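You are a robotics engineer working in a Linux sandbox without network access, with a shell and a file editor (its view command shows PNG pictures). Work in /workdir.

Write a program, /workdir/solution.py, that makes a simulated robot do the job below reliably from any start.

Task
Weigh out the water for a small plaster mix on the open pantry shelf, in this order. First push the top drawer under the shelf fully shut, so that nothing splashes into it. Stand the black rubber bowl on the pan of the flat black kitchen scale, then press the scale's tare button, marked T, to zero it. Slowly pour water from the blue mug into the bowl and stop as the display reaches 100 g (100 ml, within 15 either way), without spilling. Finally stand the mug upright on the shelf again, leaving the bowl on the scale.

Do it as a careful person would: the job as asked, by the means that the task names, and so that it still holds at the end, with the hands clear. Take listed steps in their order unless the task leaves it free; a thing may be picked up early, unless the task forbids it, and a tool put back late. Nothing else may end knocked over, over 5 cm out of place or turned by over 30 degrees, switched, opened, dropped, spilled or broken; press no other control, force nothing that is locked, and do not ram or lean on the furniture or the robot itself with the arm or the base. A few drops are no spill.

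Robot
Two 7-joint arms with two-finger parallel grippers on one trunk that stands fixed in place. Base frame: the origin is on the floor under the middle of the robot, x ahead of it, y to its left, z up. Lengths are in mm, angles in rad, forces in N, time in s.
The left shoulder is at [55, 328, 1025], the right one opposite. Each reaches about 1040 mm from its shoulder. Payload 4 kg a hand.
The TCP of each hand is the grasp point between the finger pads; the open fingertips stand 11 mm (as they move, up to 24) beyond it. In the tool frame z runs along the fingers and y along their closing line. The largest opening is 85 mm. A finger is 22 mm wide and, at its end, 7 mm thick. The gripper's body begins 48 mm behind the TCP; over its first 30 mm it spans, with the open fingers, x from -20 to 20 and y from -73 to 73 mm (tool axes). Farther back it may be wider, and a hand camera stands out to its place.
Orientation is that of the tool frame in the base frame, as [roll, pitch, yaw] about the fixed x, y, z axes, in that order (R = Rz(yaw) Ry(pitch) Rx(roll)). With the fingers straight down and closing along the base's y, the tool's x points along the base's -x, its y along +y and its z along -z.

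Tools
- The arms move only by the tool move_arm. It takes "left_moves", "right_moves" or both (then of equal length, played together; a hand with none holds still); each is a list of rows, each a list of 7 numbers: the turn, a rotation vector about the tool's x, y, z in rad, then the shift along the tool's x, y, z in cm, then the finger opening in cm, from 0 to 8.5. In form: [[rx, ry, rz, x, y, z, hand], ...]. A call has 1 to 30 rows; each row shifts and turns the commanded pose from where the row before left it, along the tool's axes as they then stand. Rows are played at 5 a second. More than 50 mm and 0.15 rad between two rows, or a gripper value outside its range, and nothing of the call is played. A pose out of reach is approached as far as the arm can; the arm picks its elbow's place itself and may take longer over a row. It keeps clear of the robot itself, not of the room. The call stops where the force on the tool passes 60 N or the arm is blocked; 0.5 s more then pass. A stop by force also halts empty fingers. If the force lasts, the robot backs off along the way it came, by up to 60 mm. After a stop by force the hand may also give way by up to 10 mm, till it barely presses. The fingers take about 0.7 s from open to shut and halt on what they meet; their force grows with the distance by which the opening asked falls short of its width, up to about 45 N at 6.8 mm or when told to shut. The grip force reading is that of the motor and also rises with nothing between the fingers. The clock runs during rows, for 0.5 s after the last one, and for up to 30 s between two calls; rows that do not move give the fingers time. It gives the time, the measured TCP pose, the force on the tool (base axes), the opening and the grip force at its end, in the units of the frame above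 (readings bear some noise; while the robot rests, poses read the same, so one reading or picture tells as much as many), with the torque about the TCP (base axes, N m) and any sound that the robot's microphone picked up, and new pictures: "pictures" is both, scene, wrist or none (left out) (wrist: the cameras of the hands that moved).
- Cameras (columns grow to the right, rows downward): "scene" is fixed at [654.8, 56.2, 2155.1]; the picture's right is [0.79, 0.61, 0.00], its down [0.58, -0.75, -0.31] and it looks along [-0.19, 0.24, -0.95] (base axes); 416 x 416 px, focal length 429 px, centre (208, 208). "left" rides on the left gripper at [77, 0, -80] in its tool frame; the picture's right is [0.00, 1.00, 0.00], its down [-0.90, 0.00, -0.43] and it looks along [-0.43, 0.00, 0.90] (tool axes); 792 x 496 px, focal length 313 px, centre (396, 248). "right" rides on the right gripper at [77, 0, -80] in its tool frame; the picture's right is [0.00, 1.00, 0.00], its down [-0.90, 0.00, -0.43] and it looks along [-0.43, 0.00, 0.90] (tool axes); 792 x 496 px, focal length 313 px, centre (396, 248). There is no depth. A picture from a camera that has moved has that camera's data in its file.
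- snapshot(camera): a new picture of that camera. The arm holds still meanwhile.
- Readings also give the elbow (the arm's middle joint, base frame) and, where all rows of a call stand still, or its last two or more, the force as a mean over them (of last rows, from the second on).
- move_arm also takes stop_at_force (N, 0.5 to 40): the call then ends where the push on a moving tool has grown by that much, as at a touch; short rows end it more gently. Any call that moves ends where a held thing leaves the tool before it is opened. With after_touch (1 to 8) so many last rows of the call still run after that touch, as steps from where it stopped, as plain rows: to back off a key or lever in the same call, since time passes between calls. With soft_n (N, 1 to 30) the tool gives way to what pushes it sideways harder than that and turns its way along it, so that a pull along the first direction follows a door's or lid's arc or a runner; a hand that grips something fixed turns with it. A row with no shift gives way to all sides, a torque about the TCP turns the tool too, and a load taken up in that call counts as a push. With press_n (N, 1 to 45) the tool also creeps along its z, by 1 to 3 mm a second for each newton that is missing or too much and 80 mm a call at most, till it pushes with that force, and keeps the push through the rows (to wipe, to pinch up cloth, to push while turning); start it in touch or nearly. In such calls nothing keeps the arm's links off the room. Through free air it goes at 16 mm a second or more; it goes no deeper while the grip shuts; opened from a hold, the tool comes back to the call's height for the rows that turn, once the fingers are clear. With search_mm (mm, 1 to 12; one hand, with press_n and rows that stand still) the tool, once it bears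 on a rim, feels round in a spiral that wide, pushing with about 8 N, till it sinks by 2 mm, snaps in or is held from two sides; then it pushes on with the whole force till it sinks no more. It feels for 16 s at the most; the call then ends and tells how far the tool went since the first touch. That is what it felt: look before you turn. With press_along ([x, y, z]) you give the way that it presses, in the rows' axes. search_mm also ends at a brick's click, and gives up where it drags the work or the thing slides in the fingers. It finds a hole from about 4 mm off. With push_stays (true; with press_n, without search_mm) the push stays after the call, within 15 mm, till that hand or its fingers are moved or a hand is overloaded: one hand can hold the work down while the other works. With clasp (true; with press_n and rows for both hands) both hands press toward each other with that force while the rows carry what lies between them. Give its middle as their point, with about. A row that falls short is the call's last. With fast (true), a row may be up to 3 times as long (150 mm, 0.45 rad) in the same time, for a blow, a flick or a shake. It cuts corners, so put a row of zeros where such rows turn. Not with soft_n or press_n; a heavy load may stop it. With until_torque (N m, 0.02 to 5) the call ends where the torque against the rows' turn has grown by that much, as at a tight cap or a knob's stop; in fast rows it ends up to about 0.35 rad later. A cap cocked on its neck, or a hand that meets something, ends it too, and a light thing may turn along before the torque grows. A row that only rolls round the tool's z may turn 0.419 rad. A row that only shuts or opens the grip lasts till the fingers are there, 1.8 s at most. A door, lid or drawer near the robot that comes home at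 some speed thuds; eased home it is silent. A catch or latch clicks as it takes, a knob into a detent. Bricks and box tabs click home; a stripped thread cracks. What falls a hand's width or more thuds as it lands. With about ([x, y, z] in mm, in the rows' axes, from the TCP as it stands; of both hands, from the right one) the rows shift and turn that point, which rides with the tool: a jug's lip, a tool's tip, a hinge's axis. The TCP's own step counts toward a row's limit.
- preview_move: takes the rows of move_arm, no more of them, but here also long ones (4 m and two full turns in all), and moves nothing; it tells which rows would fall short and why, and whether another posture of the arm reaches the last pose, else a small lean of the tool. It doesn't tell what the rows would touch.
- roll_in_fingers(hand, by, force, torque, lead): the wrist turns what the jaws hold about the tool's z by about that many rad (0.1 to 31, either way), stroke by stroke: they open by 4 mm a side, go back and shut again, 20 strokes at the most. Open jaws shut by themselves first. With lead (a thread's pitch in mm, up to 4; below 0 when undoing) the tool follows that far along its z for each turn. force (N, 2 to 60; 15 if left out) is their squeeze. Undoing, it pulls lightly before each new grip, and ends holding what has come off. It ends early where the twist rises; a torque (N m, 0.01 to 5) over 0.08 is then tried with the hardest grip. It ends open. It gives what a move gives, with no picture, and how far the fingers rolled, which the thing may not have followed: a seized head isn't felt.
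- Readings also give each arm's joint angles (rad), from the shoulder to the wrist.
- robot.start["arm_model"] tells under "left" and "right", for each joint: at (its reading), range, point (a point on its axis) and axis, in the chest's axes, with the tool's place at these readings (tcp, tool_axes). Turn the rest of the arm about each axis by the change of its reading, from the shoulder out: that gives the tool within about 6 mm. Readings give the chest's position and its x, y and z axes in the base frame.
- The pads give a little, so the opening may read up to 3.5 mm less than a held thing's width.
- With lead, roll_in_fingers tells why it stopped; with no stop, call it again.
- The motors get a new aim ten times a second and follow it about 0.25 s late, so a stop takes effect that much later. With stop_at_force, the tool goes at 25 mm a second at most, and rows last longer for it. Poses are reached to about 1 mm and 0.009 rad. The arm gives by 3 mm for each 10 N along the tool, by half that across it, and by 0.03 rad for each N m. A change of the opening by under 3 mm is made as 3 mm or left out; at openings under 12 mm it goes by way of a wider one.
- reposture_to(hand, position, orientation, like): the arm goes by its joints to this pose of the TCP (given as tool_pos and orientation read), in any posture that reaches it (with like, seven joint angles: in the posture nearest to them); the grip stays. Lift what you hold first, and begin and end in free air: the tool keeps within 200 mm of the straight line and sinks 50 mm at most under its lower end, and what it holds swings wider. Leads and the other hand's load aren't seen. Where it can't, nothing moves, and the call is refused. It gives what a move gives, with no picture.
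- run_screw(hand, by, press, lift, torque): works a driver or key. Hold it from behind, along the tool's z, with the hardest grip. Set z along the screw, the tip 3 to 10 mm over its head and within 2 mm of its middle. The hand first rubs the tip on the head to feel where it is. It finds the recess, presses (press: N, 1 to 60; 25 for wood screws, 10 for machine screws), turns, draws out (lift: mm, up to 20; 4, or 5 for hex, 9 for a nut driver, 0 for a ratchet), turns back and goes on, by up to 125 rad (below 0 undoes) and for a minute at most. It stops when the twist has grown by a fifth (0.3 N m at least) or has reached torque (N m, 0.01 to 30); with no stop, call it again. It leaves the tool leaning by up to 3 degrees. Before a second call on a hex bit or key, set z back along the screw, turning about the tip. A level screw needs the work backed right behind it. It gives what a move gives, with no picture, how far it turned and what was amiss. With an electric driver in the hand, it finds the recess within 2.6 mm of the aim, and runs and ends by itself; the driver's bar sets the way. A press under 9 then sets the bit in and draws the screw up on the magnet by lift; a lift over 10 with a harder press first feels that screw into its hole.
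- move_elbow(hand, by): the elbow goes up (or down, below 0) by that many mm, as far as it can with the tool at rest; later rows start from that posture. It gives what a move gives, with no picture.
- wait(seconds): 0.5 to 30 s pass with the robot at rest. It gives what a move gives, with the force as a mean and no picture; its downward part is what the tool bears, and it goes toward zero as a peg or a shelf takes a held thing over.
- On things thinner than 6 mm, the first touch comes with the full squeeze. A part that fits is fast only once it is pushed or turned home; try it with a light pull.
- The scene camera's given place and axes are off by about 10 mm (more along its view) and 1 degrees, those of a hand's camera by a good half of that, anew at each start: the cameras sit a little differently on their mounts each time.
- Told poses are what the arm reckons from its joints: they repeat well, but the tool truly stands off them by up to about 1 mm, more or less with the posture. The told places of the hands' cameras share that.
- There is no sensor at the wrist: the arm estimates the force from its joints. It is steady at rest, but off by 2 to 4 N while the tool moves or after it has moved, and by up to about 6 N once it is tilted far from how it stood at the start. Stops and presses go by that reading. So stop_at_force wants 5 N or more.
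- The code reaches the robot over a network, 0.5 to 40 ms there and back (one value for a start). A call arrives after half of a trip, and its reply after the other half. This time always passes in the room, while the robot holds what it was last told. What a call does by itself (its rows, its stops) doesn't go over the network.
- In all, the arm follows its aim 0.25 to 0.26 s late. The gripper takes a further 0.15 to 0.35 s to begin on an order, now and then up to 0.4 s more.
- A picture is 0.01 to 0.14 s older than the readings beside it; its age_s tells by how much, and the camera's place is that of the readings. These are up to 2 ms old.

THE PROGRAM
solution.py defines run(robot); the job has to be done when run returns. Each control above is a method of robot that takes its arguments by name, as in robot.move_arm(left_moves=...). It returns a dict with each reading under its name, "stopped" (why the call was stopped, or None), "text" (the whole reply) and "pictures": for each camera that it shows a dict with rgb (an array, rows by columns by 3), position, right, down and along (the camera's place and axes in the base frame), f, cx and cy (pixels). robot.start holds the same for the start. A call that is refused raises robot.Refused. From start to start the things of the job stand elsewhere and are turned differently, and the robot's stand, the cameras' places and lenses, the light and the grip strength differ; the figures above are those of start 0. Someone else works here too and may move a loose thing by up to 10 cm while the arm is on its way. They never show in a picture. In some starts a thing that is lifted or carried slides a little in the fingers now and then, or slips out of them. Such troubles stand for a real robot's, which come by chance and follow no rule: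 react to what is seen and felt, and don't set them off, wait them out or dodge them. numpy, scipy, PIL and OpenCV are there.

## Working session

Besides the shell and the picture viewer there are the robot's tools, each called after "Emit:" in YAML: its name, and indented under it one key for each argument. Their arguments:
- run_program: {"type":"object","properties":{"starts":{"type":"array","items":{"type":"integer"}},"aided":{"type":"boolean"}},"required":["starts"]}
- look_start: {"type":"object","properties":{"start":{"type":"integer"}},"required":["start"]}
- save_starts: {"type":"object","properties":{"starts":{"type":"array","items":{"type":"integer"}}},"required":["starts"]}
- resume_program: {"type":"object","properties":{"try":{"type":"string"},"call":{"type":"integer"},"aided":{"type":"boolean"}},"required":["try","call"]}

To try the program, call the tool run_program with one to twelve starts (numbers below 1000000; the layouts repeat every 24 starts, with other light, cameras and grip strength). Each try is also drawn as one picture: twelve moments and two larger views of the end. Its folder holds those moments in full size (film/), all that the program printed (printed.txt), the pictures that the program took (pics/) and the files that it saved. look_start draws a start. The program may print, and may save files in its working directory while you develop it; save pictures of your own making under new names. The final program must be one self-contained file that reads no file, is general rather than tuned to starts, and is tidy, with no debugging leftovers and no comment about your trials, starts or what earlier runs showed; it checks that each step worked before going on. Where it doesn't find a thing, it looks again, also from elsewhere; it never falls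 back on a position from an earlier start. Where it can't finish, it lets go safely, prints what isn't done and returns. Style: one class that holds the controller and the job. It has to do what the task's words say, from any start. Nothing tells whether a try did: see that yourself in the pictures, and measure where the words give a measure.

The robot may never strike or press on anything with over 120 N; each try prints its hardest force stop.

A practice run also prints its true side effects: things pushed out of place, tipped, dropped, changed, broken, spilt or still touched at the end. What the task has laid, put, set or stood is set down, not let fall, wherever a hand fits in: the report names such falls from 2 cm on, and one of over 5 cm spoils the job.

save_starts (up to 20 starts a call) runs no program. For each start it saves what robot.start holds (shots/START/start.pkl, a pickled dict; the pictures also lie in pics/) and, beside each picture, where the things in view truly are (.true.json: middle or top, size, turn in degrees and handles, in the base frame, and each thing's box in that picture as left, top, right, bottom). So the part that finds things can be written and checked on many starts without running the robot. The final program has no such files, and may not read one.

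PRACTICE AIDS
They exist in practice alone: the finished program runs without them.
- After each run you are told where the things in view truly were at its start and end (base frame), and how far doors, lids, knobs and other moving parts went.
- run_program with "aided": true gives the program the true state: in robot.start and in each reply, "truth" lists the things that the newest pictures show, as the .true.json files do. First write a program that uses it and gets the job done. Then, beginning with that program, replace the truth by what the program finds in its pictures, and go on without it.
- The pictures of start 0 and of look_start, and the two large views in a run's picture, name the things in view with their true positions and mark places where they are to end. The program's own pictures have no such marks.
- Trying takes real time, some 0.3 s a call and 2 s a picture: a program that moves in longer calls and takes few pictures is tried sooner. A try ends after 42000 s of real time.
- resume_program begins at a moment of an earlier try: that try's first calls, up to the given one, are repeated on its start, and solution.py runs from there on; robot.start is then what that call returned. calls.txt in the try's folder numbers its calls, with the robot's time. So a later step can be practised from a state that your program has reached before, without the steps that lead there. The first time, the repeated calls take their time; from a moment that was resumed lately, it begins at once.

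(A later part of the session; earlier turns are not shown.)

```bash
cd /workdir; ls; ls dev; wc -l dev/core.py dev/see.py dev/job.py dev/seq.py dev/tail.py; cat dev/core.py
```

```text
dev
pics
runs
shots
solution.py
start0
act0.py
b1.py
b2.py
b3.py
build.py
c1.py
core.py
core_v1.py
core_v2.py
disp.pkl
dry.py
dryall.sh
e1.py
e2.py
e3.py
e4.py
ed.py
exp1.py
g1.py
g2.py
g3.py
g4.py
g5.py
job.py
job_v1.py
job_v2.py
lay.py
m.png
m2.png
m5.pkl
mkexp.sh
mont.py
off1.py
off2.py
pm.py
scenes0.png
scenes12.png
see.py
see_v1.py
see_v2.py
seq.py
seq_v2.py
summ.py
tail.py
v0.py
v1.py
v10.py
v11.py
v12.py
v2.py
v3.py
v4.py
v5.py
v6.py
v7.py
v8.py
v9.py
vexp.py
vis.py
vv.py
w1.py
w2.py
xlib.py
  524 dev/core.py
  277 dev/see.py
  174 dev/job.py
  350 dev/seq.py
   81 dev/tail.py
 1406 total
"""Weigh 100 g of water into the rubber bowl on the pantry shelf.

Lengths are in mm and angles in rad. Poses are 4 x 4 frames in the base frame. A thing's frame
lies in the middle of its foot; the mug's x points along its handle and the scale's y away from
its display. The bay's frame lies in the middle of the shelf top, with y pointing into the pantry.
"""
from functools import partial
from types import SimpleNamespace

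import cv2
import numpy as np
from scipy.optimize import least_squares
from scipy.spatial.transform import Rotation

HANDS = ("left", "right")
LOOSE = ("mug", "scale", "bowl")
DEG = np.pi / 180
X, Y, Z = np.eye(3)

SHELF_HEIGHT = 1034.0
SHELF_HALF = (508.0, 256.0)
SHELF_THICKNESS = 15.0
RAIL_TOP, RAIL_MIDDLE, RAIL_SHUT = -70.0, -80.0, -225.0
SCALE_SIZE = (170.0, 220.0, 18.0)
PAN = (0.0, 18.0, 18.0)
BUTTON = (55.0, -86.0, 21.0)
DISPLAY = (0.0, -86.0, 18.5)
DISPLAY_SIZE = (60.0, 24.0)
# The middle line of each vessel's wall: radius at the foot, radius at the rim, height, half thickness.
WALLS = {"bowl": (51.0, 59.5, 60.0, 2.5), "mug": (37.5, 37.5, 95.0, 1.5)}
HANDLE = np.array([(42, 0, 79), (52, 0, 81), (62, 0, 77), (69, 0, 68), (71, 0, 57), (68, 0, 45),
                   (61, 0, 35), (52, 0, 28), (42, 0, 24)], float)
HANDLE_RADIUS = 7.0
ABOVE_THINGS = 105.0
CAMERA = np.array([[0, -0.903, -0.43, 77], [1, 0, 0, 0], [0, -0.43, 0.903, -80], [0, 0, 0, 1]])
CAMERA_DIP = 25.5 * DEG
# Edges of one open finger's pad in the tool frame, the darker side on their left.
PAD_EDGES = [((11, 43.8, -25), (11, 43.8, 5), 9), ((11, 49, 5), (11, 49, -25), 7),
             ((11, 48.5, -27.8), (11, 44.3, -27.8), 4), ((-9, 42.6, -27.8), (9, 42.6, -27.8), 7),
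             ((-11, 42.6, 5), (-11, 42.6, -25), 9), ((6, 42.6, 10.8), (-6, 42.6, 10.8), 7),
             ((11, 48, 7.3), (11, 44, 7.3), 4)]
MARGINS = {"walls": 8, "shelf": 8, "drawer": 10, "scale": 8, "bowl": 10, "mug": 10, "handle": 10, "robot": 30}

# For finding each thing: the first search's reach, the thing's radius and its edges' full contrast.
SOUGHT = {"bay": (20, 500, 0.12), "scale": (14, 120, 0.5), "bowl": (12, 0, 0.5), "mug": (12, 65, 0.15),
          "rim": (12, 0, 0.25), "display": (4, 30, 0.5), "pads": (1.5, 0, 0.25)}
# The middle lines of the display's bold letters, in hundredths of the font's size.
GLYPHS = {
    "0": "28,64 16,59 11,46 11,21 17,8 28,5 41,10 45,24 45,47 41,59 28,64",
    "1": "12,56 31,63 29,6 12,5 47,6",
    "2": "11,55 18,62 30,64 42,60 45,50 40,38 17,20 8,7 47,6",
    "3": "10,56 19,62 29,64 42,59 45,49 34,35 25,35 34,35 47,21 42,8 28,5 18,6 9,14",
    "4": "39,5 40,62 33,61 5,20 50,19",
    "5": "43,64 13,63 11,37 31,40 42,37 47,25 44,12 34,5 21,6 10,12",
    "6": "43,59 31,64 18,61 10,46 11,19 18,8 30,4 42,9 47,22 42,35 33,38 12,36",
    "7": "9,64 46,62 31,35 24,22 21,5",
    "8": "28,36 17,40 10,53 17,61 28,64 40,61 46,53 38,38 17,35 8,19 14,7 28,4 41,7 47,20 39,33 28,36",
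    "9": "11,11 24,5 39,8 46,24 44,51 39,61 27,64 13,59 10,44 14,33 27,30 44,33",
    "g": "49,43 26,49 15,44 11,28 14,10 25,5 45,9 49,47 48,-5 41,-14 28,-16 14,-11",
    "-": "9,26 24,26",
}
ADVANCES = {"#": 55.6, " ": 27.8, "g": 61.1, "-": 33.3}
FONT_SIZE, LINE_WIDTH = 21.3, 50.4

WIDE = 85.0
# The two grips: the fingers' opening, how far back they start, and the least and most width of a good hold.
PINCH = SimpleNamespace(opening=34.0, back=45.0, least=1.0, most=12.0)
CLASP = SimpleNamespace(opening=WIDE, back=65.0, least=72.0, most=82.0)
# Falling water weighs on the pan, so the display stands a little over what stays in the bowl.
STOP_GRAMS, ENOUGH_GRAMS = 102, 90
ROUNDS = 16
LIP_PAST_MIDDLE = ((0, 30, 45, 54, 64, 90), (0, 15, 31, 33, 22, 10))
ASIDES = np.array([-60, -50, -40, -30, -15, 15, 30, 40, 50, 60]) * DEG


def frame(place=(0, 0, 0), turn=(0, 0, 0)):
    """Frames from places and rotation vectors, over any leading axes."""
    place, turn = np.broadcast_arrays(np.asarray(place, float), np.asarray(turn, float))
    out = np.tile(np.eye(4), place.shape[:-1] + (1, 1))
    out[..., :3, :3] = Rotation.from_rotvec(turn.reshape(-1, 3).copy()).as_matrix().reshape(place.shape + (3,))
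    out[..., :3, 3] = place
    return out


def along(axis, amount):
    return frame(place=np.multiply.outer(amount, axis))


def about(axis, angle):
    return frame(turn=np.multiply.outer(angle, axis))


def aim(heading, dip, roll=0.0):
    """The tool pointing toward a heading and dipping under the level, its camera on top."""
    return about(Z, heading) @ about(Y, np.pi / 2 + dip) @ about(Z, np.pi + roll)


def place_of(poses):
    return poses[..., :3, 3]


def heading_of(vectors):
    return np.arctan2(vectors[..., 1], vectors[..., 0])


def turn_of(poses):
    return Rotation.from_matrix(poses[..., :3, :3].reshape(-1, 3, 3)).as_rotvec().reshape(poses.shape[:-2] + (3,))


def upright(poses, height=SHELF_HEIGHT):
    """The frames set upright at a height, keeping their places in plan and their headings."""
    return along(Z, height) @ frame(place_of(poses) * (1, 1, 0)) @ about(Z, heading_of(poses[..., :3, 0]))


def distance(poses, others):
    return np.linalg.norm(place_of(poses) - place_of(others), axis=-1)


def on_scale(pose):
    return pose[2, 3] > SHELF_HEIGHT + SCALE_SIZE[2] - 1


def carry(poses, points):
    """Points (m, 3) given in each of the frames, in the frames' parent."""
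    return np.asarray(points, float) @ np.swapaxes(poses[..., :3, :3], -1, -2) + poses[..., None, :3, 3]


def spoke(radius, height, angle):
    return np.stack([radius * np.cos(angle), radius * np.sin(angle), np.full_like(angle, height)], -1)


def ring(radius, height, count):
    return spoke(radius, height, np.arange(count) * 2 * np.pi / count)


def choices(*options):
    """Every combination of the options, one flat array for each."""
    return [grid.ravel() for grid in np.meshgrid(*[np.asarray(o, float) for o in options], indexing="ij")]


def chain(*parts):
    """Ways (n, k, 4, 4) from single poses (n, 4, 4) and runs of poses (n, j, 4, 4)."""
    return np.concatenate([p[:, None] if p.ndim == 3 else p for p in parts], 1)


def fill(ways, step=30.0, turn=0.13):
    """The ways with enough poses put in that none is over a step or a turn from the last."""
    out = [ways[:, :1]]
    for start, end in zip(np.swapaxes(ways, 0, 1), np.swapaxes(ways, 0, 1)[1:]):
        shift, spin = place_of(end) - place_of(start), turn_of(np.linalg.inv(start) @ end)
        count = max(1, np.linalg.norm(shift, axis=1).max() / step, np.linalg.norm(spin, axis=1).max() / turn)
        share = np.linspace(0, 1, int(np.ceil(count)) + 1)[1:, None]
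        out.append(frame(place=shift[:, None] * share) @ start[:, None] @ frame(turn=spin[:, None] * share))
    return np.concatenate(out, 1)


def box_gap(points, low, high):
    """Signed distance from points to a box."""
    out = np.maximum(np.float32(low) - points, points - np.float32(high))
    return np.linalg.norm(np.maximum(out, 0), axis=-1) + np.minimum(out.max(-1), 0)


def ball_gap(points, balls):
    """Distance from points to the nearest of some balls (x, y, z, radius)."""
    gap = np.full(points.shape[:-1], np.inf, np.float32)
    x, y, z = np.ascontiguousarray(np.moveaxis(points, -1, 0))
    for bx, by, bz, radius in np.float32(balls):
        np.minimum(gap, np.sqrt((x - bx) ** 2 + (y - by) ** 2 + (z - bz) ** 2) - radius, out=gap)
    return gap


def strokes(line):
    """A line of points as short strokes (..., m, 2, 3)."""
    return np.stack([line[..., :-1, :], line[..., 1:, :]], -2)


def arc(radius, height, middle):
    """Circles as 36 strokes each, anticlockwise, with their middle strokes at these angles."""
    return strokes(spoke(radius, height, middle[:, None] + np.linspace(-np.pi, np.pi, 37)))


def rectangle(width, depth, corner, count):
    """The sides of a rectangle round the origin, anticlockwise, without its corners."""
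    x, y = width / 2, depth / 2
    ends = [((x, corner - y, 0), (x, y - corner, 0)), ((x - corner, y, 0), (corner - x, y, 0))]
    half = np.concatenate([strokes(np.linspace(*pair, count + 1)) for pair in ends])
    return np.concatenate([half, -half])


def shifts(xs, ys, zs=(0,)):
    return frame(np.transpose(choices(xs, ys, zs)))


def glyph(letter):
    """A letter's ink, rows running upward; row 48 lies on the display's middle line."""
    line = np.array([point.split(",") for point in GLYPHS[letter].split()], np.int32) + np.int32([0, 24])
    ink = cv2.polylines(np.zeros((100, 62), np.float32), [line], False, 1, 12)
    return cv2.GaussianBlur(ink, (0, 0), 3)[2:98, :int(ADVANCES.get(letter, ADVANCES["#"]))]


def both_ways(lines):
    return np.concatenate([lines, lines[..., ::-1, :]], -3)


def sample(image, pixels):
    """The image at pixels (..., 2); NaN outside it."""
    flat = np.nan_to_num(np.float32(pixels).reshape(-1, 2), nan=-9)
    rows = np.pad(flat, ((0, -len(flat) % 1024), (0, 0))).reshape(-1, 1024, 2)
    values = cv2.remap(image, rows, None, cv2.INTER_LINEAR, borderValue=np.nan)
    return values.ravel()[:len(flat)].reshape(pixels.shape[:-1])


class WaterWeigher:
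    """Shuts the drawer, stands the bowl on the scale, tares, pours and puts the mug back."""

    def __init__(self, robot):
        self.robot = robot
        self.state = robot.start
        self.random = np.random.default_rng(0)
        self.command = {hand: self.pose(hand) for hand in HANDS}
        self.opening = {hand: WIDE for hand in HANDS}
        self.things = {}
        self.rail = RAIL_SHUT - 300
        self.wall_doubt = 40.0
        self.parked = set()
        self.exits = {}
        self.load = None
        self.shut = self.tared = self.poured = self.dry = False
        self.grams = self.setbacks = 0
        self.mount = {camera: np.eye(4) for camera in (*HANDS, "scene")}

    # ---- The arms as the planner knows them ----

    def pose(self, hand):
        turn = Rotation.from_euler("xyz", self.state[hand + "_orientation"]).as_rotvec()
        return frame(self.state[hand + "_tool_pos"], turn)

    def joints(self, hand):
        return np.array(self.state[hand + "_joint angles"])

    def limits(self, hand):
        return np.array(self.robot.start["arm_model"][hand]["range"]).T

    def forward(self, hand, joints):
        """Tool poses, and a point on each joint's axis with that axis, for joint angles (n, 7)."""
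        model = self.robot.start["arm_model"][hand]
        link = np.tile(frame(self.robot.start["chest position"]), (len(joints), 1, 1))
        points, axes = [], []
        for angle, point, axis in zip((joints - model["at"]).T, np.array(model["point"]), np.array(model["axis"])):
            points.append(link[:, :3, :3] @ point + place_of(link))
            axes.append(link[:, :3, :3] @ axis)
            twist = np.zeros((4, 4))
            twist[:3, :3], twist[:3, 3] = np.cross(np.eye(3), axis), np.cross(point, axis)
            angle = angle[:, None, None]
            link = link @ (np.eye(4) + np.sin(angle) * twist + (1 - np.cos(angle)) * (twist @ twist))
        tool = frame(model["tcp"], Rotation.from_matrix(np.transpose(model["tool_axes"])).as_rotvec())
        return link @ tool, np.stack(points, 1), np.stack(axes, 1)

    def solve(self, hand, joints, goals, rounds):
        """Least joint motion toward the goals, as the arm does it; also how far off it ends (mm)."""
        for left in range(rounds, -1, -1):
            tool, points, axes = self.forward(hand, joints)
            spin = np.cross(tool[:, :3, :3], goals[:, :3, :3], axis=1).sum(2) / 2
            error = np.hstack([(place_of(goals) - place_of(tool)) / 300, spin])
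            if not left:
                return joints, np.abs((tool - goals)[:, :3] * [300, 300, 300, 1]).max((1, 2)), points
            jacobian = np.concatenate([np.cross(axes, place_of(tool)[:, None] - points) / 300, axes], 2)
            square = np.swapaxes(jacobian, 1, 2) @ jacobian + 5e-4 * np.eye(6)
            step = (jacobian @ np.linalg.solve(square, error[..., None]))[..., 0]
            step /= np.maximum(1, np.abs(step).max(1, keepdims=True) / 0.5)
            joints = np.clip(joints + step, *self.limits(hand))

    @staticmethod
    def fingertip(opening):
        """How far the fingertips stand beyond the TCP."""
        return 57 * np.sqrt(1 - (opening / 114 - 0.11) ** 2) - 33

    def hand_balls(self, opening):
        """The hand as balls (x, y, z, radius) in the tool frame."""
        half, tip = opening / 2, self.fingertip(opening)
        corner, pivot = np.array([half + 24, tip - 52]), np.array([55 + 0.08 * opening, -66 - 0.26 * opening])
        finger = [(7, half + 4, tip - 4, 4), (4, half + 7, tip - 13, 7), (4, half + 7, tip - 23, 7),
                  (4, half + 7, tip - 33, 7), (9, half + 11, tip - 48, 10), (11, half / 2 + 10, tip / 2 - 62, 8),
                  (6, *corner, 9), (6, *(corner + pivot) / 2, 9), (6, *pivot, 9)]
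        fingers = [(sx * x, sy * y, z, r) for x, y, z, r in finger for sx in (-1, 1) for sy in (-1, 1)]
        body = [(0, 0, -69, 20), (0, -22, -82, 21), (0, 22, -82, 21), (-40, 0, -102, 22), (82, 0, -100, 21),
                (52, 0, -115, 12), (65, -27, -157, 22), (65, 27, -157, 22), (0, 0, -128, 42), (0, 0, -170, 42),
                (0, 0, -215, 42), (0, 0, -255, 44), (0, 0, -305, 60)]
        return np.array(fingers + body, float)

    @staticmethod
    def vessel_balls(name):
        """A vessel's outside as small balls in its own frame."""
        foot, rim, height, half = WALLS[name]
        wall = np.vstack([ring(foot + (rim - foot) * s, half + (height - 2 * half) * s, 16) for s in (0, .4, .7, 1)])
        balls = np.column_stack([wall, np.full(len(wall), half)])
        if name == "mug":
            balls = np.vstack([balls, np.column_stack([HANDLE, np.full(len(HANDLE), HANDLE_RADIUS)])])
        return balls

    @staticmethod
    def arm_balls(points):
        """Upper arm and forearm as ball centres and radii, from the points on the joints' axes."""
        shoulder, elbow, wrist = (points[..., k, None, :] for k in (1, 3, 5))
        upper = shoulder + (elbow - shoulder) * np.array([.4, .6, .8, 1])[:, None]
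        lower = elbow + (wrist - elbow) * np.array([.25, .5, .75])[:, None]
        return np.concatenate([upper, lower], -2), np.array([50, 50, 55, 70, 55, 50, 55.0])

    def body_balls(self, hand, joints):
        """A whole arm with its hand, coarsely, at each of the joint angles (n, 7)."""
        tool, points, _ = self.forward(hand, joints)
        centres, radii = self.arm_balls(points)
        coarse = np.array([(0, -40, -15, 35), (0, 40, -15, 35), (0, -42, -68, 40), (0, 42, -68, 40),
                           (75, 0, -105, 32), (-10, 0, -120, 55), (35, 0, -160, 62), (0, 0, -235, 48),
                           (0, 0, -305, 62)], float)
        centres = np.concatenate([centres, carry(tool, coarse[:, :3])], 1)
        return np.column_stack([centres.reshape(-1, 3), np.tile(np.r_[radii, coarse[:, 3]], len(joints))])

    # ---- Clearance ----

    def gap(self, name, points, hand):
        """Distance from points to one kind of obstacle, as it concerns this hand."""
        if name == "robot":
            other = self.other(hand)
            trunk = np.minimum(box_gap(points, (-100, -470, 0), (170, 470, 745)),
                               box_gap(points, (-90, -32, 0), (-26, 32, 2000)))
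            arm = ball_gap(points, self.body_balls(other, self.joints(other)[None]))
            return np.minimum(np.minimum(trunk, arm), points[..., 0] + 300)
        owner = {"handle": "mug", "mug": "mug", "bowl": "bowl", "scale": "scale"}.get(name, "bay")
        if owner not in self.things:
            return np.full(points.shape[:-1], np.inf)
        pose = np.float32(self.things[owner])
        local = (points - place_of(pose)) @ pose[:3, :3]
        wide, deep = SHELF_HALF
        if name == "walls":
            out, inward = wide - np.abs(local[..., 0]), -deep - local[..., 1]
            sides = np.hypot(np.maximum(out, 0), np.maximum(inward, 0)) + np.minimum(np.maximum(out, inward), 0)
            return np.minimum(sides, deep - local[..., 1]) - self.wall_doubt
        if name in ("shelf", "things"):
            top = ABOVE_THINGS if name == "things" else 0
            front = -deep - 35 * (name == "things")
            return box_gap(local, (-wide, front, -SHELF_THICKNESS), (wide, deep, top))
        if name == "drawer":
            return box_gap(local, (-wide, self.rail, -1100), (wide, deep, RAIL_TOP))
        if name == "scale":
            half = np.array(SCALE_SIZE) / 2
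            return box_gap(local - np.float32(Z * half), -half, half)
        if name == "handle":
            return ball_gap(local, self.vessel_balls("mug")[-len(HANDLE):])
        foot, rim, height, half = WALLS[name]
        level = np.clip(local[..., 2], 0, height - half)
        aside = np.hypot(local[..., 0], local[..., 1]) - foot - (rim - foot) * level / height
        return np.hypot(aside, local[..., 2] - level) - half

    def crowding(self, hand, centres, radii, margins, ease=8.0):
        """For each row of ball centres a cost that grows near obstacles; infinite within a margin."""
        cost = np.zeros(len(centres))
        centres = np.float32(centres)
        for name, margin in margins.items():
            alive = np.flatnonzero(np.isfinite(cost))
            if margin is not None and len(alive):
                spare = (self.gap(name, centres[alive], hand) - radii).reshape(len(alive), -1).min(1) - margin
                cost[alive] += np.where(spare < 0, np.inf, 2 * np.exp(-np.abs(spare) / ease))
        return cost

    @staticmethod
    def own(name):
        """Margins that leave out a vessel which is being carried."""
        return dict.fromkeys(("mug", "handle") if name == "mug" else (name,))

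    def hand_cost(self, hand, ways, opening, **margins):
        balls = self.hand_balls(opening)
        return self.crowding(hand, carry(fill(ways), balls[:, :3]), balls[:, 3], {**MARGINS, **margins})

    def load_cost(self, hand, ways, name, **margins):
        """The cost of a vessel's own ways, which may start or end on the shelf."""
        balls = self.vessel_balls(name)
        margins = {**MARGINS, **self.own(name), "shelf": None, "drawer": None, **margins}
        return self.crowding(hand, carry(fill(ways), balls[:, :3]), balls[:, 3], margins)

    # ---- Planning ----

    @staticmethod
    def other(hand):
        return HANDS[hand == "left"]

    def bearing(self, hand, pose):
        """The heading from this hand's shoulder to a frame."""
        return heading_of(place_of(pose) - self.robot.start["arm_model"][hand]["point"][1])

    def overreach(self, hand, ways):
        """A cost for ways that take the wrist very far from the shoulder or very near it."""
        shoulder = np.add(self.robot.start["arm_model"][hand]["point"][1], self.robot.start["chest position"])
        reach = np.linalg.norm(carry(ways, [(0, 0, -310)])[..., 0, :] - shoulder, axis=-1)
        spare = np.minimum(728 - reach, reach - 265).min(1)
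        return np.where(spare < 0, np.inf, 2 * np.exp(-np.abs(spare) / 25))

    def postures(self, hand, ways, from_here=False, tries=8):
        """The arm's cost for each way, and its joint angles along it from the best posture.

        from_here leads the ways on from the present posture.
        """
        count, (low, high) = len(ways), self.limits(hand)
        if from_here:
            steps, tries = fill(chain(np.tile(self.command[hand], (count, 1, 1)), ways)), 1
            joints = np.tile(self.joints(hand), (count, 1))
        else:
            steps = np.repeat(fill(ways), tries, 0)
            joints = self.random.uniform((-1.5, .2, -2, .8, -1.8, -1.5, -2.2), (1, 1.2, 1, 2, 1.8, 1.5, 2.2),
                                         (count * tries, 7))
            joints[::tries] = self.joints(hand)
        joints = self.solve(hand, joints, steps[:, 0], 3 if from_here else 20)[0]
        track, misses, points = [], [], []
        for goals in np.swapaxes(steps, 0, 1):
            joints, miss, axis_points = self.solve(hand, joints, goals, 2)
            track.append(joints), misses.append(miss), points.append(axis_points)
        track, points = np.stack(track, 1), np.stack(points, 1)
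        spare = np.minimum(track - low, high - track).min(1)
        spare[:, 3] = np.minimum(spare[:, 3], track[:, :, 3].min(1) - 0.25)
        pace = np.abs(np.diff(track, axis=1, prepend=track[:, :1])).max((1, 2))
        cost = 3 * np.exp(-spare / 0.15).sum(1) + 12 * pace ** 2 + 0.08 * np.abs(track[:, 0] - self.joints(hand)).sum(1)
        cost += np.maximum(0, SHELF_HEIGHT + 120 - points[:, :, 3, 2].min(1)) / 100
        cost[(np.max(misses, 0) > 2) | (spare.min(1) < (0 if from_here else 0.06)) | (pace > 0.6)] = np.inf
        alive = np.isfinite(cost)
        if alive.any():
            room = {"walls": 10, "shelf": 10, "drawer": 10, "bowl": 15, "mug": 15, "robot": 15 if from_here else 30}
            cost[alive] += self.crowding(hand, *self.arm_balls(points[alive]), room, ease=25)
        best = cost.reshape(count, tries).argmin(1) + np.arange(count) * tries
        return cost[best], track[best]

    def plans(self, hand, ways_for, from_here, keep):
        """Such of the more promising ways as the arm can follow. After setbacks others get their chance."""
        ways, cost, *settings = ways_for(hand)
        cost = cost + self.overreach(hand, ways) + min(self.setbacks, 4) * self.random.random(len(cost))
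        order = np.argsort(cost)[:np.isfinite(cost).sum()]
        if not len(order):
            return []
        if len(order) > keep:
            order = order[np.int32(np.linspace(0, 1, keep) ** 2.5 * (len(order) - keep)) + np.arange(keep)]
        return [SimpleNamespace(hand=hand, way=ways[index], cost=cost[index] + arm, track=track,
                                settings=[setting[index] for setting in settings])
                for index, arm, track in zip(order, *self.postures(hand, ways[order], from_here)) if np.isfinite(arm)]

    def choose(self, ways_for, hands=HANDS, from_here=False, suits=None, keep=100):
        """The best plan for any of the hands that suits, or None."""
        plans = [plan for hand in hands for plan in self.plans(hand, ways_for, from_here, keep)]
        return next(filter(suits, sorted(plans, key=lambda plan: plan.cost)), None)

    # ---- Moving ----

    def play(self, hand, steps, **options):
        """Moves through closely spaced poses. Returns why the move was stopped, if it was."""
        self.parked.discard(hand)
        for first in range(0, len(steps), 30):
            part = steps[first:first + 30]
            moves = np.linalg.inv(np.concatenate([self.command[hand][None], part[:-1]])) @ part
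            rows = np.column_stack([turn_of(moves), place_of(moves) / 10, np.full(len(part), self.opening[hand] / 10)])
            self.state = self.robot.move_arm(**{hand + "_moves": rows.tolist()}, **options)
            short = "out of reach" in self.state["text"]
            self.command[hand] = self.pose(hand) if self.state["stopped"] or short else part[-1]
            if short:
                raise RuntimeError(f"the {hand} arm fell short of its way")
            if "left the tool" in self.state["text"]:
                self.load, self.exits[hand] = None, ()
                raise RuntimeError("the vessel slipped from the fingers")
            if self.state["stopped"]:
                return self.state["stopped"]
        return None

    def feel(self, hand, goal, force, step=4.0):
        """Moves slowly toward the goal till the push has grown by this force. Tells whether it did."""
        steps = fill(np.array([[self.command[hand], goal]]), step, 0.02)[0, 1:]
        return bool(self.play(hand, steps, stop_at_force=force))

    def go(self, hand, *poses, step=30.0, turn=0.1):
        """Moves through the poses, easing off toward the last; any stop is an error."""
        steps = fill(np.array([[self.command[hand], *poses]]), step, turn)
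        steps = np.concatenate([steps[0, 1:-1], fill(steps[:, -2:], step / 2, turn / 2)[0, 1:]])
        stopped = self.play(hand, steps)
        if stopped:
            raise RuntimeError(stopped)

    def grip(self, hand, opening):
        """Sets the fingers and returns the opening that they come to."""
        self.opening[hand] = opening
        self.play(hand, self.command[hand][None])
        return self.state[hand + "_grip_width"]

    def swing(self, hand, goal):
        """Goes by the joints to a posture, staying above everything that may stand on the shelf."""
        self.parked.discard(hand)
        start = self.joints(hand)
        balls = self.hand_balls(WIDE)
        margins = {"walls": 8, "things": 0, "drawer": 8, "robot": 20}
        for spread in (0.5, 1.0, 1.5):
            vias = (start + goal) / 2 + self.random.normal(size=(120, 7)) * np.linspace(0, spread, 120)[:, None]
            vias = np.clip(vias, *(self.limits(hand) * 0.95 + 0.02))
            tracks = np.concatenate([np.linspace(start, vias, 15, axis=1), np.linspace(vias, goal, 15, axis=1)], 1)
            tools, points, _ = self.forward(hand, tracks[:, 1:-1].reshape(-1, 7))
            centres, radii = self.arm_balls(points)
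            centres = np.concatenate([centres, carry(tools, balls[:, :3])], 1).reshape(len(vias), -1, len(radii) + len(balls), 3)
            cost = self.crowding(hand, centres, np.r_[radii, balls[:, 3]], margins, ease=30)
            cost += 0.5 * np.linalg.norm(np.diff(tracks, axis=1), axis=2).sum(1)
            if np.isfinite(cost.min()):
                break
        else:
            raise RuntimeError(f"no free way for the {hand} arm")
        via = vias[cost.argmin()]
        legs = [(start, goal)] if cost.argmin() == 0 else [(start, via), (via, goal)]
        for first, last in legs:
            for joints in np.linspace(first, last, int(np.abs(last - first).max() / 0.8) + 2)[1:]:
                tool = self.forward(hand, joints[None])[0][0]
                self.state = self.robot.reposture_to(
                    hand=hand, position=place_of(tool).tolist(), like=joints.tolist(),
                    orientation=Rotation.from_matrix(tool[:3, :3]).as_euler("xyz").tolist())
                self.command[hand] = self.pose(hand)
                if self.state["stopped"]:
                    raise RuntimeError(self.state["stopped"])

    def lifted(self, poses, spare=25.0):
        """The tool poses raised till the whole hand is above everything on the shelf."""
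        balls = self.hand_balls(WIDE)
        lowest = (carry(poses, balls[:, :3])[..., 2] - balls[:, 3]).min(-1)
        return along(Z, np.maximum(0, SHELF_HEIGHT + ABOVE_THINGS + spare - lowest)) @ poses
```

```bash
cd /workdir; cat dev/see.py
```

```text
    # ---- Seeing ----

    def view(self, camera, picture):
        """A picture as how dark and how blue each pixel is, with what the robot itself hides."""
        rgb = cv2.GaussianBlur(np.float32(picture["rgb"]), (0, 0), 0.7)
        rgb /= np.float32(np.median(rgb[rgb.sum(2) >= np.median(rgb.sum(2))] + 1, axis=0))
        axes = np.transpose([picture["right"], picture["down"], picture["along"]])
        view = SimpleNamespace(
            camera=camera, told=frame(picture["position"], Rotation.from_matrix(axes).as_rotvec()),
            f=picture["f"], centre=np.float32([picture["cx"], picture["cy"]]) - 0.5,
            dark=-np.log(rgb.mean(2) + 0.07), blue=np.log((rgb[..., 2] + 0.2) / (rgb[..., 0] + 0.2)), robot=[])
        for hand in HANDS:
            if hand == camera:
                balls = self.hand_balls(self.state[hand + "_grip_width"])[:37]
                balls = np.column_stack([carry(self.pose(hand), balls[:, :3]), balls[:, 3] + 3])
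                view.robot += [balls[k:k + 8:2] for k in range(32) if k % 4 < 2] + [balls[36:]]
            else:
                view.robot += list(self.body_balls(hand, self.joints(hand)[None])[:, None] + (0, 0, 0, 15))
        return view

    def eye(self, view):
        return view.told @ self.mount[view.camera]

    @staticmethod
    def project(view, points):
        """Pixels of points in the camera's frame, and the pixels per mm there."""
        size = np.float32(view.f) / np.where(points[..., 2:] > 20, points[..., 2:], np.float32(np.nan))
        return view.centre + size * points[..., :2], size

    def feature(self, view, name):
        """The image in which a thing stands out, blank where something else is in the way."""
        image = view.blue.clip(0, 0.8) if name == "mug" else view.dark.copy()
        shapes = [] if name == "pads" else list(view.robot)
        for other in {"bay": ("scale", "bowl", "mug"), "scale": ("bowl", "mug"), "bowl": ("mug",), "rim": ("mug",)}.get(name, ()):
            if other in self.things:
                balls = self.vessel_balls(other) if other in WALLS else np.insert(
                    np.transpose(choices((-65, 65), (-90, 90), (5,))), 3, 22, 1)
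                shapes.append(np.column_stack([carry(self.things[other], balls[:, :3]), balls[:, 3] + 5]))
        for balls in shapes:
            middle, size = self.project(view, carry(np.linalg.inv(self.eye(view)), balls[:, :3]))
            rim = (middle[:, None] + (size * balls[:, 3:])[:, None] * ring(1.1, 0, 12)[:, :2]).reshape(-1, 2)
            rim = rim[np.isfinite(rim[:, 0])]
            if len(rim):
                cv2.fillConvexPoly(image, cv2.convexHull(np.int32(rim)), np.nan)
        return image

    def outline(self, name, eyes):
        """The edges that a thing shows to eyes (n, 3) in its frame; each has the thing on its left."""
        if name == "pads":
            pad = np.concatenate([strokes(np.linspace(start, end, count)) for start, end, count in PAD_EDGES])
            return np.concatenate([pad, pad[:, ::-1] * (1, -1, 1)])[None]
        if name == "bay":
            x, y = SHELF_HALF
            lines = [np.linspace((-x + 30, y, 0), (x - 30, y, 0), 19)]
            lines += [np.linspace((side, -y + 20, 0), (side, y - 30, 0), 11) for side in (-x, x)]
            lines += [np.linspace((side, y, 30), (side, y, 330), 6) for side in (-x, x)]
            return both_ways(np.concatenate([strokes(line) for line in lines]))[None]
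        if name == "display":
            return rectangle(*DISPLAY_SIZE, 2, 8)[None, :, ::-1]
        if name == "scale":
            width, depth, height = SCALE_SIZE
            corners = arc(14, 0, np.zeros(1))[0, 1::3]
            corners += np.sign(corners.mean(1, keepdims=True)) * (width / 2 - 14, depth / 2 - 14, 0)
            sides = np.concatenate([rectangle(width, depth, 14, 10), corners])
            outward = np.cross(sides[:, 1] - sides[:, 0], Z)
            facing = ((eyes[:, None] - sides[:, 0]) * outward).sum(2) > 0
            sides = sides + np.where(facing, 3, height - 2)[..., None, None] * Z
            display = rectangle(*DISPLAY_SIZE, 2, 5)[:, ::-1] + DISPLAY
            return np.concatenate([sides, np.broadcast_to(display, (len(eyes), *display.shape))], 1)
        foot, rim, height, half = WALLS.get(name, WALLS["bowl"])
        toward, away = heading_of(eyes), np.hypot(eyes[:, 0], eyes[:, 1]) + 1e-6
        if name == "rim":
            return np.concatenate([arc(rim + half, height - 1, toward), arc(rim - half, height, toward)[:, 12:-12]], 1)
        seen = np.arccos(np.minimum(1, (foot + half + (rim - foot) * eyes[:, 2] / height) / away))
        angle = np.radians(np.arange(-175, 180, 10))
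        facing = (np.abs(angle) < seen[:, None])[..., None, None]
        lip = arc(rim - half, height, toward) if name == "bowl" else arc(rim + 1, height - 1, toward)[:, :, ::-1]
        sides = [strokes(np.linspace(spoke(foot + half, 2, turn), spoke(rim + half, height - 1, turn), 7, axis=1))
                 for turn in (toward + seen, toward - seen)]
        sides = np.concatenate([sides[0], sides[1][:, :, ::-1]], 1)
        parts = [np.where(facing, arc(foot + half, 2, toward), arc(rim + half, height - 1, toward)),
                 np.where(facing, lip, np.nan)[:, 9:-9], np.where(seen[:, None, None, None] > 0.9, sides, np.nan)]
        if name == "mug":
            sight = HANDLE - eyes[:, None]
            nearest = -(HANDLE[:, :2] * sight[..., :2]).sum(2) / (sight[..., :2] ** 2).sum(2)
            within = np.sort((np.array([0, height]) - HANDLE[:, 2:]) / sight[..., 2:])
            passing = HANDLE + sight * np.clip(nearest, within[..., 0], within[..., 1])[..., None]
            free = np.hypot(passing[..., 0], passing[..., 1]) > rim + half
            tube = both_ways(strokes(np.where(free[..., None], HANDLE, np.nan)))
            outward = np.cross(tube[:, :, 1] - tube[:, :, 0], eyes[:, None] - tube[:, :, 0])
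            parts.append(tube + 5 * (outward / np.linalg.norm(outward, axis=2, keepdims=True))[:, :, None])
        return np.concatenate(parts, 1)

    def trace(self, view, name, poses):
        """A thing's outline at each pose, in the picture: pixels, outward normals, pixels per mm."""
        local = np.linalg.inv(self.eye(view)) @ poses
        lines = self.outline(name, place_of(np.linalg.inv(local)))
        points = np.float32(carry(local, lines.reshape(len(lines), -1, 3))).reshape(len(poses), -1, 2, 3)
        ends, size = self.project(view, points)
        step = ends[:, :, 1] - ends[:, :, 0]
        normals = step[..., ::-1] * np.float32([-1, 1]) / (np.linalg.norm(step, axis=2, keepdims=True) + 1e-6)
        return (ends[:, :, 0] + ends[:, :, 1]) / 2, normals, size[:, :, 0], lines

    def match(self, view, image, name, poses, reach):
        """How much of a thing's outline shows within reach (mm) at each pose, less what is missing."""
        scores = []
        for first in range(0, len(poses), 2000):
            middles, normals, size, lines = self.trace(view, name, poses[first:first + 2000])
            out = normals * np.maximum(size * reach, 1.5)
            inside = np.max([sample(image, middles + share * out) for share in (-1, -0.5, 0, 0.5, 1)], 0)
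            contrast = (inside - sample(image, middles + 2 * out + normals)) / SOUGHT[name][2]
            scores.append(np.nansum(1.5 * np.clip(contrast, 0, 1) - 0.5, 1) / np.isfinite(lines.sum((2, 3))).sum(1))
        return np.concatenate(scores)

    def search(self, view, name, poses):
        """The best matching pose near any of the poses, and its score."""
        image = self.feature(view, name)
        reach, radius, _ = SOUGHT[name]
        x, y, turn = choices((-1, 0, 1), (-1, 0, 1), (-1, 0, 1) if radius else (0,))
        for reach in reach * 0.7 ** np.arange(4):
            score = self.match(view, image, name, poses, reach)
            best = np.argsort(-score)[:30]
            steps = along(X, x * reach / 2) @ along(Y, y * reach / 2) @ about(Z, turn * reach / 2 / max(radius, 1))
            found, poses = poses[best[0]], (poses[best, None] @ steps).reshape(-1, 4, 4)
        return found, score.max()

    def align(self, view, name, pose, spread, pivot=None, reach=8.0):
        """Fits a thing's outline to the picture's edges. Returns its pose and the share that fits.

        spread is how far it may shift along and turn about the axes of the pivot, or its own.
        """
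        image = self.feature(view, name)
        pivot = pose if pivot is None else pivot
        change, before, after = np.zeros(6), np.linalg.inv(self.eye(view)) @ pivot, np.linalg.inv(pivot) @ pose
        for width in (reach, reach / 2, reach / 4):
            pose = pivot @ frame(*(change * spread).reshape(2, 3)) @ after
            middles, normals, size, lines = (part[0] for part in self.trace(view, name, pose[None]))
            offsets = np.maximum(3, size * width) * np.linspace(-1, 1, 41)
            across = middles[:, None] + offsets[..., None] * normals[:, None]
            inner, outer = (0 * normals, 14 * size * normals) if name == "bay" else (-normals, normals)
            drop = np.mean([sample(image, across + (inner + k * normals[:, ::-1] * (1, -1))[:, None]) -
                            sample(image, across + (outer + k * normals[:, ::-1] * (1, -1))[:, None]) for k in (-1.5, 0, 1.5)], 0)
            strength = np.nan_to_num(drop).max(1) / SOUGHT[name][2]
            good = (strength > 0.15) & np.isfinite(drop[:, 10:31]).all(1)
            edges = across[np.arange(len(across)), np.nan_to_num(drop).argmax(1)][good]
            points, normals = carry(after, lines[good].mean(1)), normals[good]
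            slack = (1.2 if name == "bay" else 0.4) + size[good, 0] * width / 8

            def misses(change):
                pixels = self.project(view, carry(before @ frame(*(change * spread).reshape(2, 3)), points))[0]
                return np.nan_to_num(((pixels - edges) * normals).sum(1)) / slack

            def errors(change):
                miss = misses(change)
                return np.r_[np.sign(miss) * np.sqrt(np.log1p(miss ** 2) * np.minimum(1, strength[good])), change]

            change = least_squares(errors, change, max_nfev=30).x
        return pivot @ frame(*(change * spread).reshape(2, 3)) @ after, np.sum(np.abs(misses(change)) < 2) / np.isfinite(lines.sum((1, 2))).sum()

    def spot(self, view, image, pose, xs, ys):
        """The image on a grid in the xy plane of a frame."""
        points = np.stack([*np.meshgrid(xs, ys), np.zeros((len(ys), len(xs)))], -1)
        return sample(image, self.project(view, carry(np.linalg.inv(self.eye(view)) @ pose, points))[0])

    def look(self, camera, settle=True):
        if settle and camera in HANDS:
            self.state = self.robot.wait(seconds=0.5)
        return self.view(camera, self.robot.snapshot(camera=camera)["pictures"][camera])

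    def calibrate(self, view):
        """Finds how a hand's camera sits on its mount from where it sees the open fingers."""
        tool, across = self.pose(view.camera), np.arange(-13, 14, 1.5)
        near = self.eye(view) @ shifts(across, across, np.arange(-25, 26, 2.5)) @ np.linalg.inv(self.eye(view)) @ tool
        pads = self.search(view, "pads", near)[0]
        pivot = pads @ np.linalg.inv(tool) @ self.eye(view)
        pads, share = self.align(view, "pads", pads, (4, 4, 6, .005, .005, .005), pivot, reach=1.6)
        if share > 0.5:
            self.remount(view, pads, tool)

    def remount(self, view, seen, true):
        """Corrects a camera's place, so that what it saw at one pose lies at another."""
        self.mount[view.camera] = np.linalg.inv(view.told) @ true @ np.linalg.inv(seen) @ self.eye(view)

    def find_bay(self, view):
        """The bay by the shadows in its corners, or None; near where it is known to be, if it is."""
        if "bay" in self.things:
            poses = self.things["bay"] @ shifts(*[np.arange(-50, 51, 25)] * 2)
        else:
            poses = shifts(np.arange(-250, 251, 25), np.arange(650, 1151, 25), [SHELF_HEIGHT])
            poses = (about(Z, np.arange(-162, -17, 3) * DEG)[:, None] @ poses).reshape(-1, 4, 4)
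        bay, score = self.search(view, "bay", poses)
        if score < 0.3:
            return None
        if view.camera == "scene":
            return self.align(view, "bay", bay, (8, 8, 8, .008, .008, .008), self.eye(view), reach=20)[0]
        return self.align(view, "bay", bay, (10, 10, 0, 0, 0, .02), reach=20)[0]

    def bound_drawer(self, view):
        """The drawer can't stand out to where the brown floor shows through the plane of its top."""
        across, depths = np.arange(-350, 351, 10), np.arange(RAIL_SHUT - 300, RAIL_SHUT - 30, 4)
        blue = self.spot(view, view.blue, self.things["bay"] @ along(Z, RAIL_TOP), across, depths)
        floor = np.convolve((blue < -0.12).mean(1) > 0.3, np.ones(7))[:len(depths)] == 7
        self.rail = depths[floor].max(initial=self.rail)

    def settled(self, name, poses):
        """A thing's poses as it rests there: on the shelf, on the scale, or a bowl leaning on the scale's edge."""
        poses = upright(poses)
        if name == "scale" or "scale" not in self.things:
            return poses
        scale, foot, half = self.things["scale"], WALLS[name][0], np.multiply(SCALE_SIZE, 0.5)
        local = carry(np.linalg.inv(scale), place_of(poses)) * (1, 1, 0)
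        outward = (local - local.clip(-half, half)) @ scale[:3, :3].T
        away = np.linalg.norm(outward, axis=1)
        lean = np.arctan(SCALE_SIZE[2] / (away + foot)) * ((away > 0) & (away < foot - 6) & (name == "bowl"))
        places = place_of(poses) + np.outer(np.where(away > 0, foot * np.sin(lean), SCALE_SIZE[2]), Z)
        return frame(places, np.cross(Z, outward) * (lean / (away + 1e-9))[:, None]) @ frame(turn=turn_of(poses))

    def locate(self, view, name, enough=None, within=170.0):
        """Looks for a loose thing where it was, and wherever it may have gone. Tells whether it was seen.

        enough is the least score; left out, it follows from how much of the thing should be in view.
        """
        reach, radius, _ = SOUGHT[name]
        turns = about(Z, np.linspace(0, 2 * np.pi, max(1, int(0.75 * radius / reach) * 4), endpoint=False))
        poses = self.things["bay"] @ shifts(np.arange(-470, 471, 1.4 * reach), np.arange(-250, 221, 1.4 * reach))
        last = self.things.get(name)
        if last is not None:
            poses = poses[distance(poses, last) < within]
        pose, score = self.search(view, name, (self.settled(name, poses)[:, None] @ turns).reshape(-1, 4, 4))
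        guesses = [pose]
        if last is not None:
            near, near_score = self.search(view, name, last[None])
            if near_score > score - (0.04 if name == "mug" else 0.35 if on_scale(last) else 0.15):
                guesses, score = [last, near], near_score
        if score < (enough or np.clip(0.5 * self.shown(view, name), 0.13, 0.4)):
            return False
        shape = "rim" if name == "bowl" and on_scale(guesses[0]) else name
        fits = [self.align(view, shape, guess, (10, 10, 1, .003, .003, 0.2 if radius else 0), reach=6) for guess in guesses]
        pose, share = max(fits, key=lambda fit: fit[1] - distance(fit[0], guesses[0]) / 200)
        coarse = view.camera == "scene" or (shape == "rim" and share < 0.4)
        if not coarse or last is None or distance(pose, last) > 25:
            self.things[name] = self.settled(name, pose[None])[0]
        return True

    def shown(self, view, name):
        """The share of a thing's outline that should be in view."""
        middles, _, _, lines = self.trace(view, name, self.things[name][None])
        return np.isfinite(sample(self.feature(view, name), middles)).sum() / np.isfinite(lines.sum((2, 3))).sum()

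    def inspect(self, hand, name):
        """Takes a close look at a thing, and notes whatever else shows clearly."""
        view = self.look(hand)
        bay, share = self.align(view, "bay", self.things["bay"], (3, 3, 0, 0, 0, .003), reach=16)
        if share > 0.25:
            self.things["bay"] = bay
        if name not in [other for other in LOOSE if self.locate(view, other, None if other == name else 0.6)]:
            raise RuntimeError(f"the {name} is not where it was")
        return view

    def read(self, view):
        """The grams that the scale's display shows in this view, or None."""
        near = self.things["scale"] @ frame(DISPLAY) @ shifts(*[np.arange(-12, 13, 4)] * 2)
        display = self.search(view, "display", near)[0]
        display = self.align(view, "display", display, (5, 5, 3, .02, .02, .05), reach=3)[0]
        readings = [(0.6, None)]
        for layout in ("# g", "## g", "### g", "-# g", "-## g"):
            advances = np.array([ADVANCES[kind] for kind in layout])
            size = min(FONT_SIZE / 100, LINE_WIDTH / advances.sum())
            letters = []
            for kind, left, advance in zip(layout, np.cumsum(advances) - advances - advances.sum() / 2, advances):
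                cell = self.spot(view, view.dark, display, size * (left + np.arange(-4, advance + 2)), size * np.arange(-49, 53))
                letters += [max((cv2.matchTemplate(np.nan_to_num(cell), glyph(letter), cv2.TM_CCOEFF_NORMED).max(), letter)
                                for letter in ("0123456789" if kind == "#" else kind))] if kind != " " else []
            scores, text = zip(*letters)
            readings.append((min(scores), int("".join(text[:-1]))))
        return max(readings, key=lambda reading: reading[0])[1]
```

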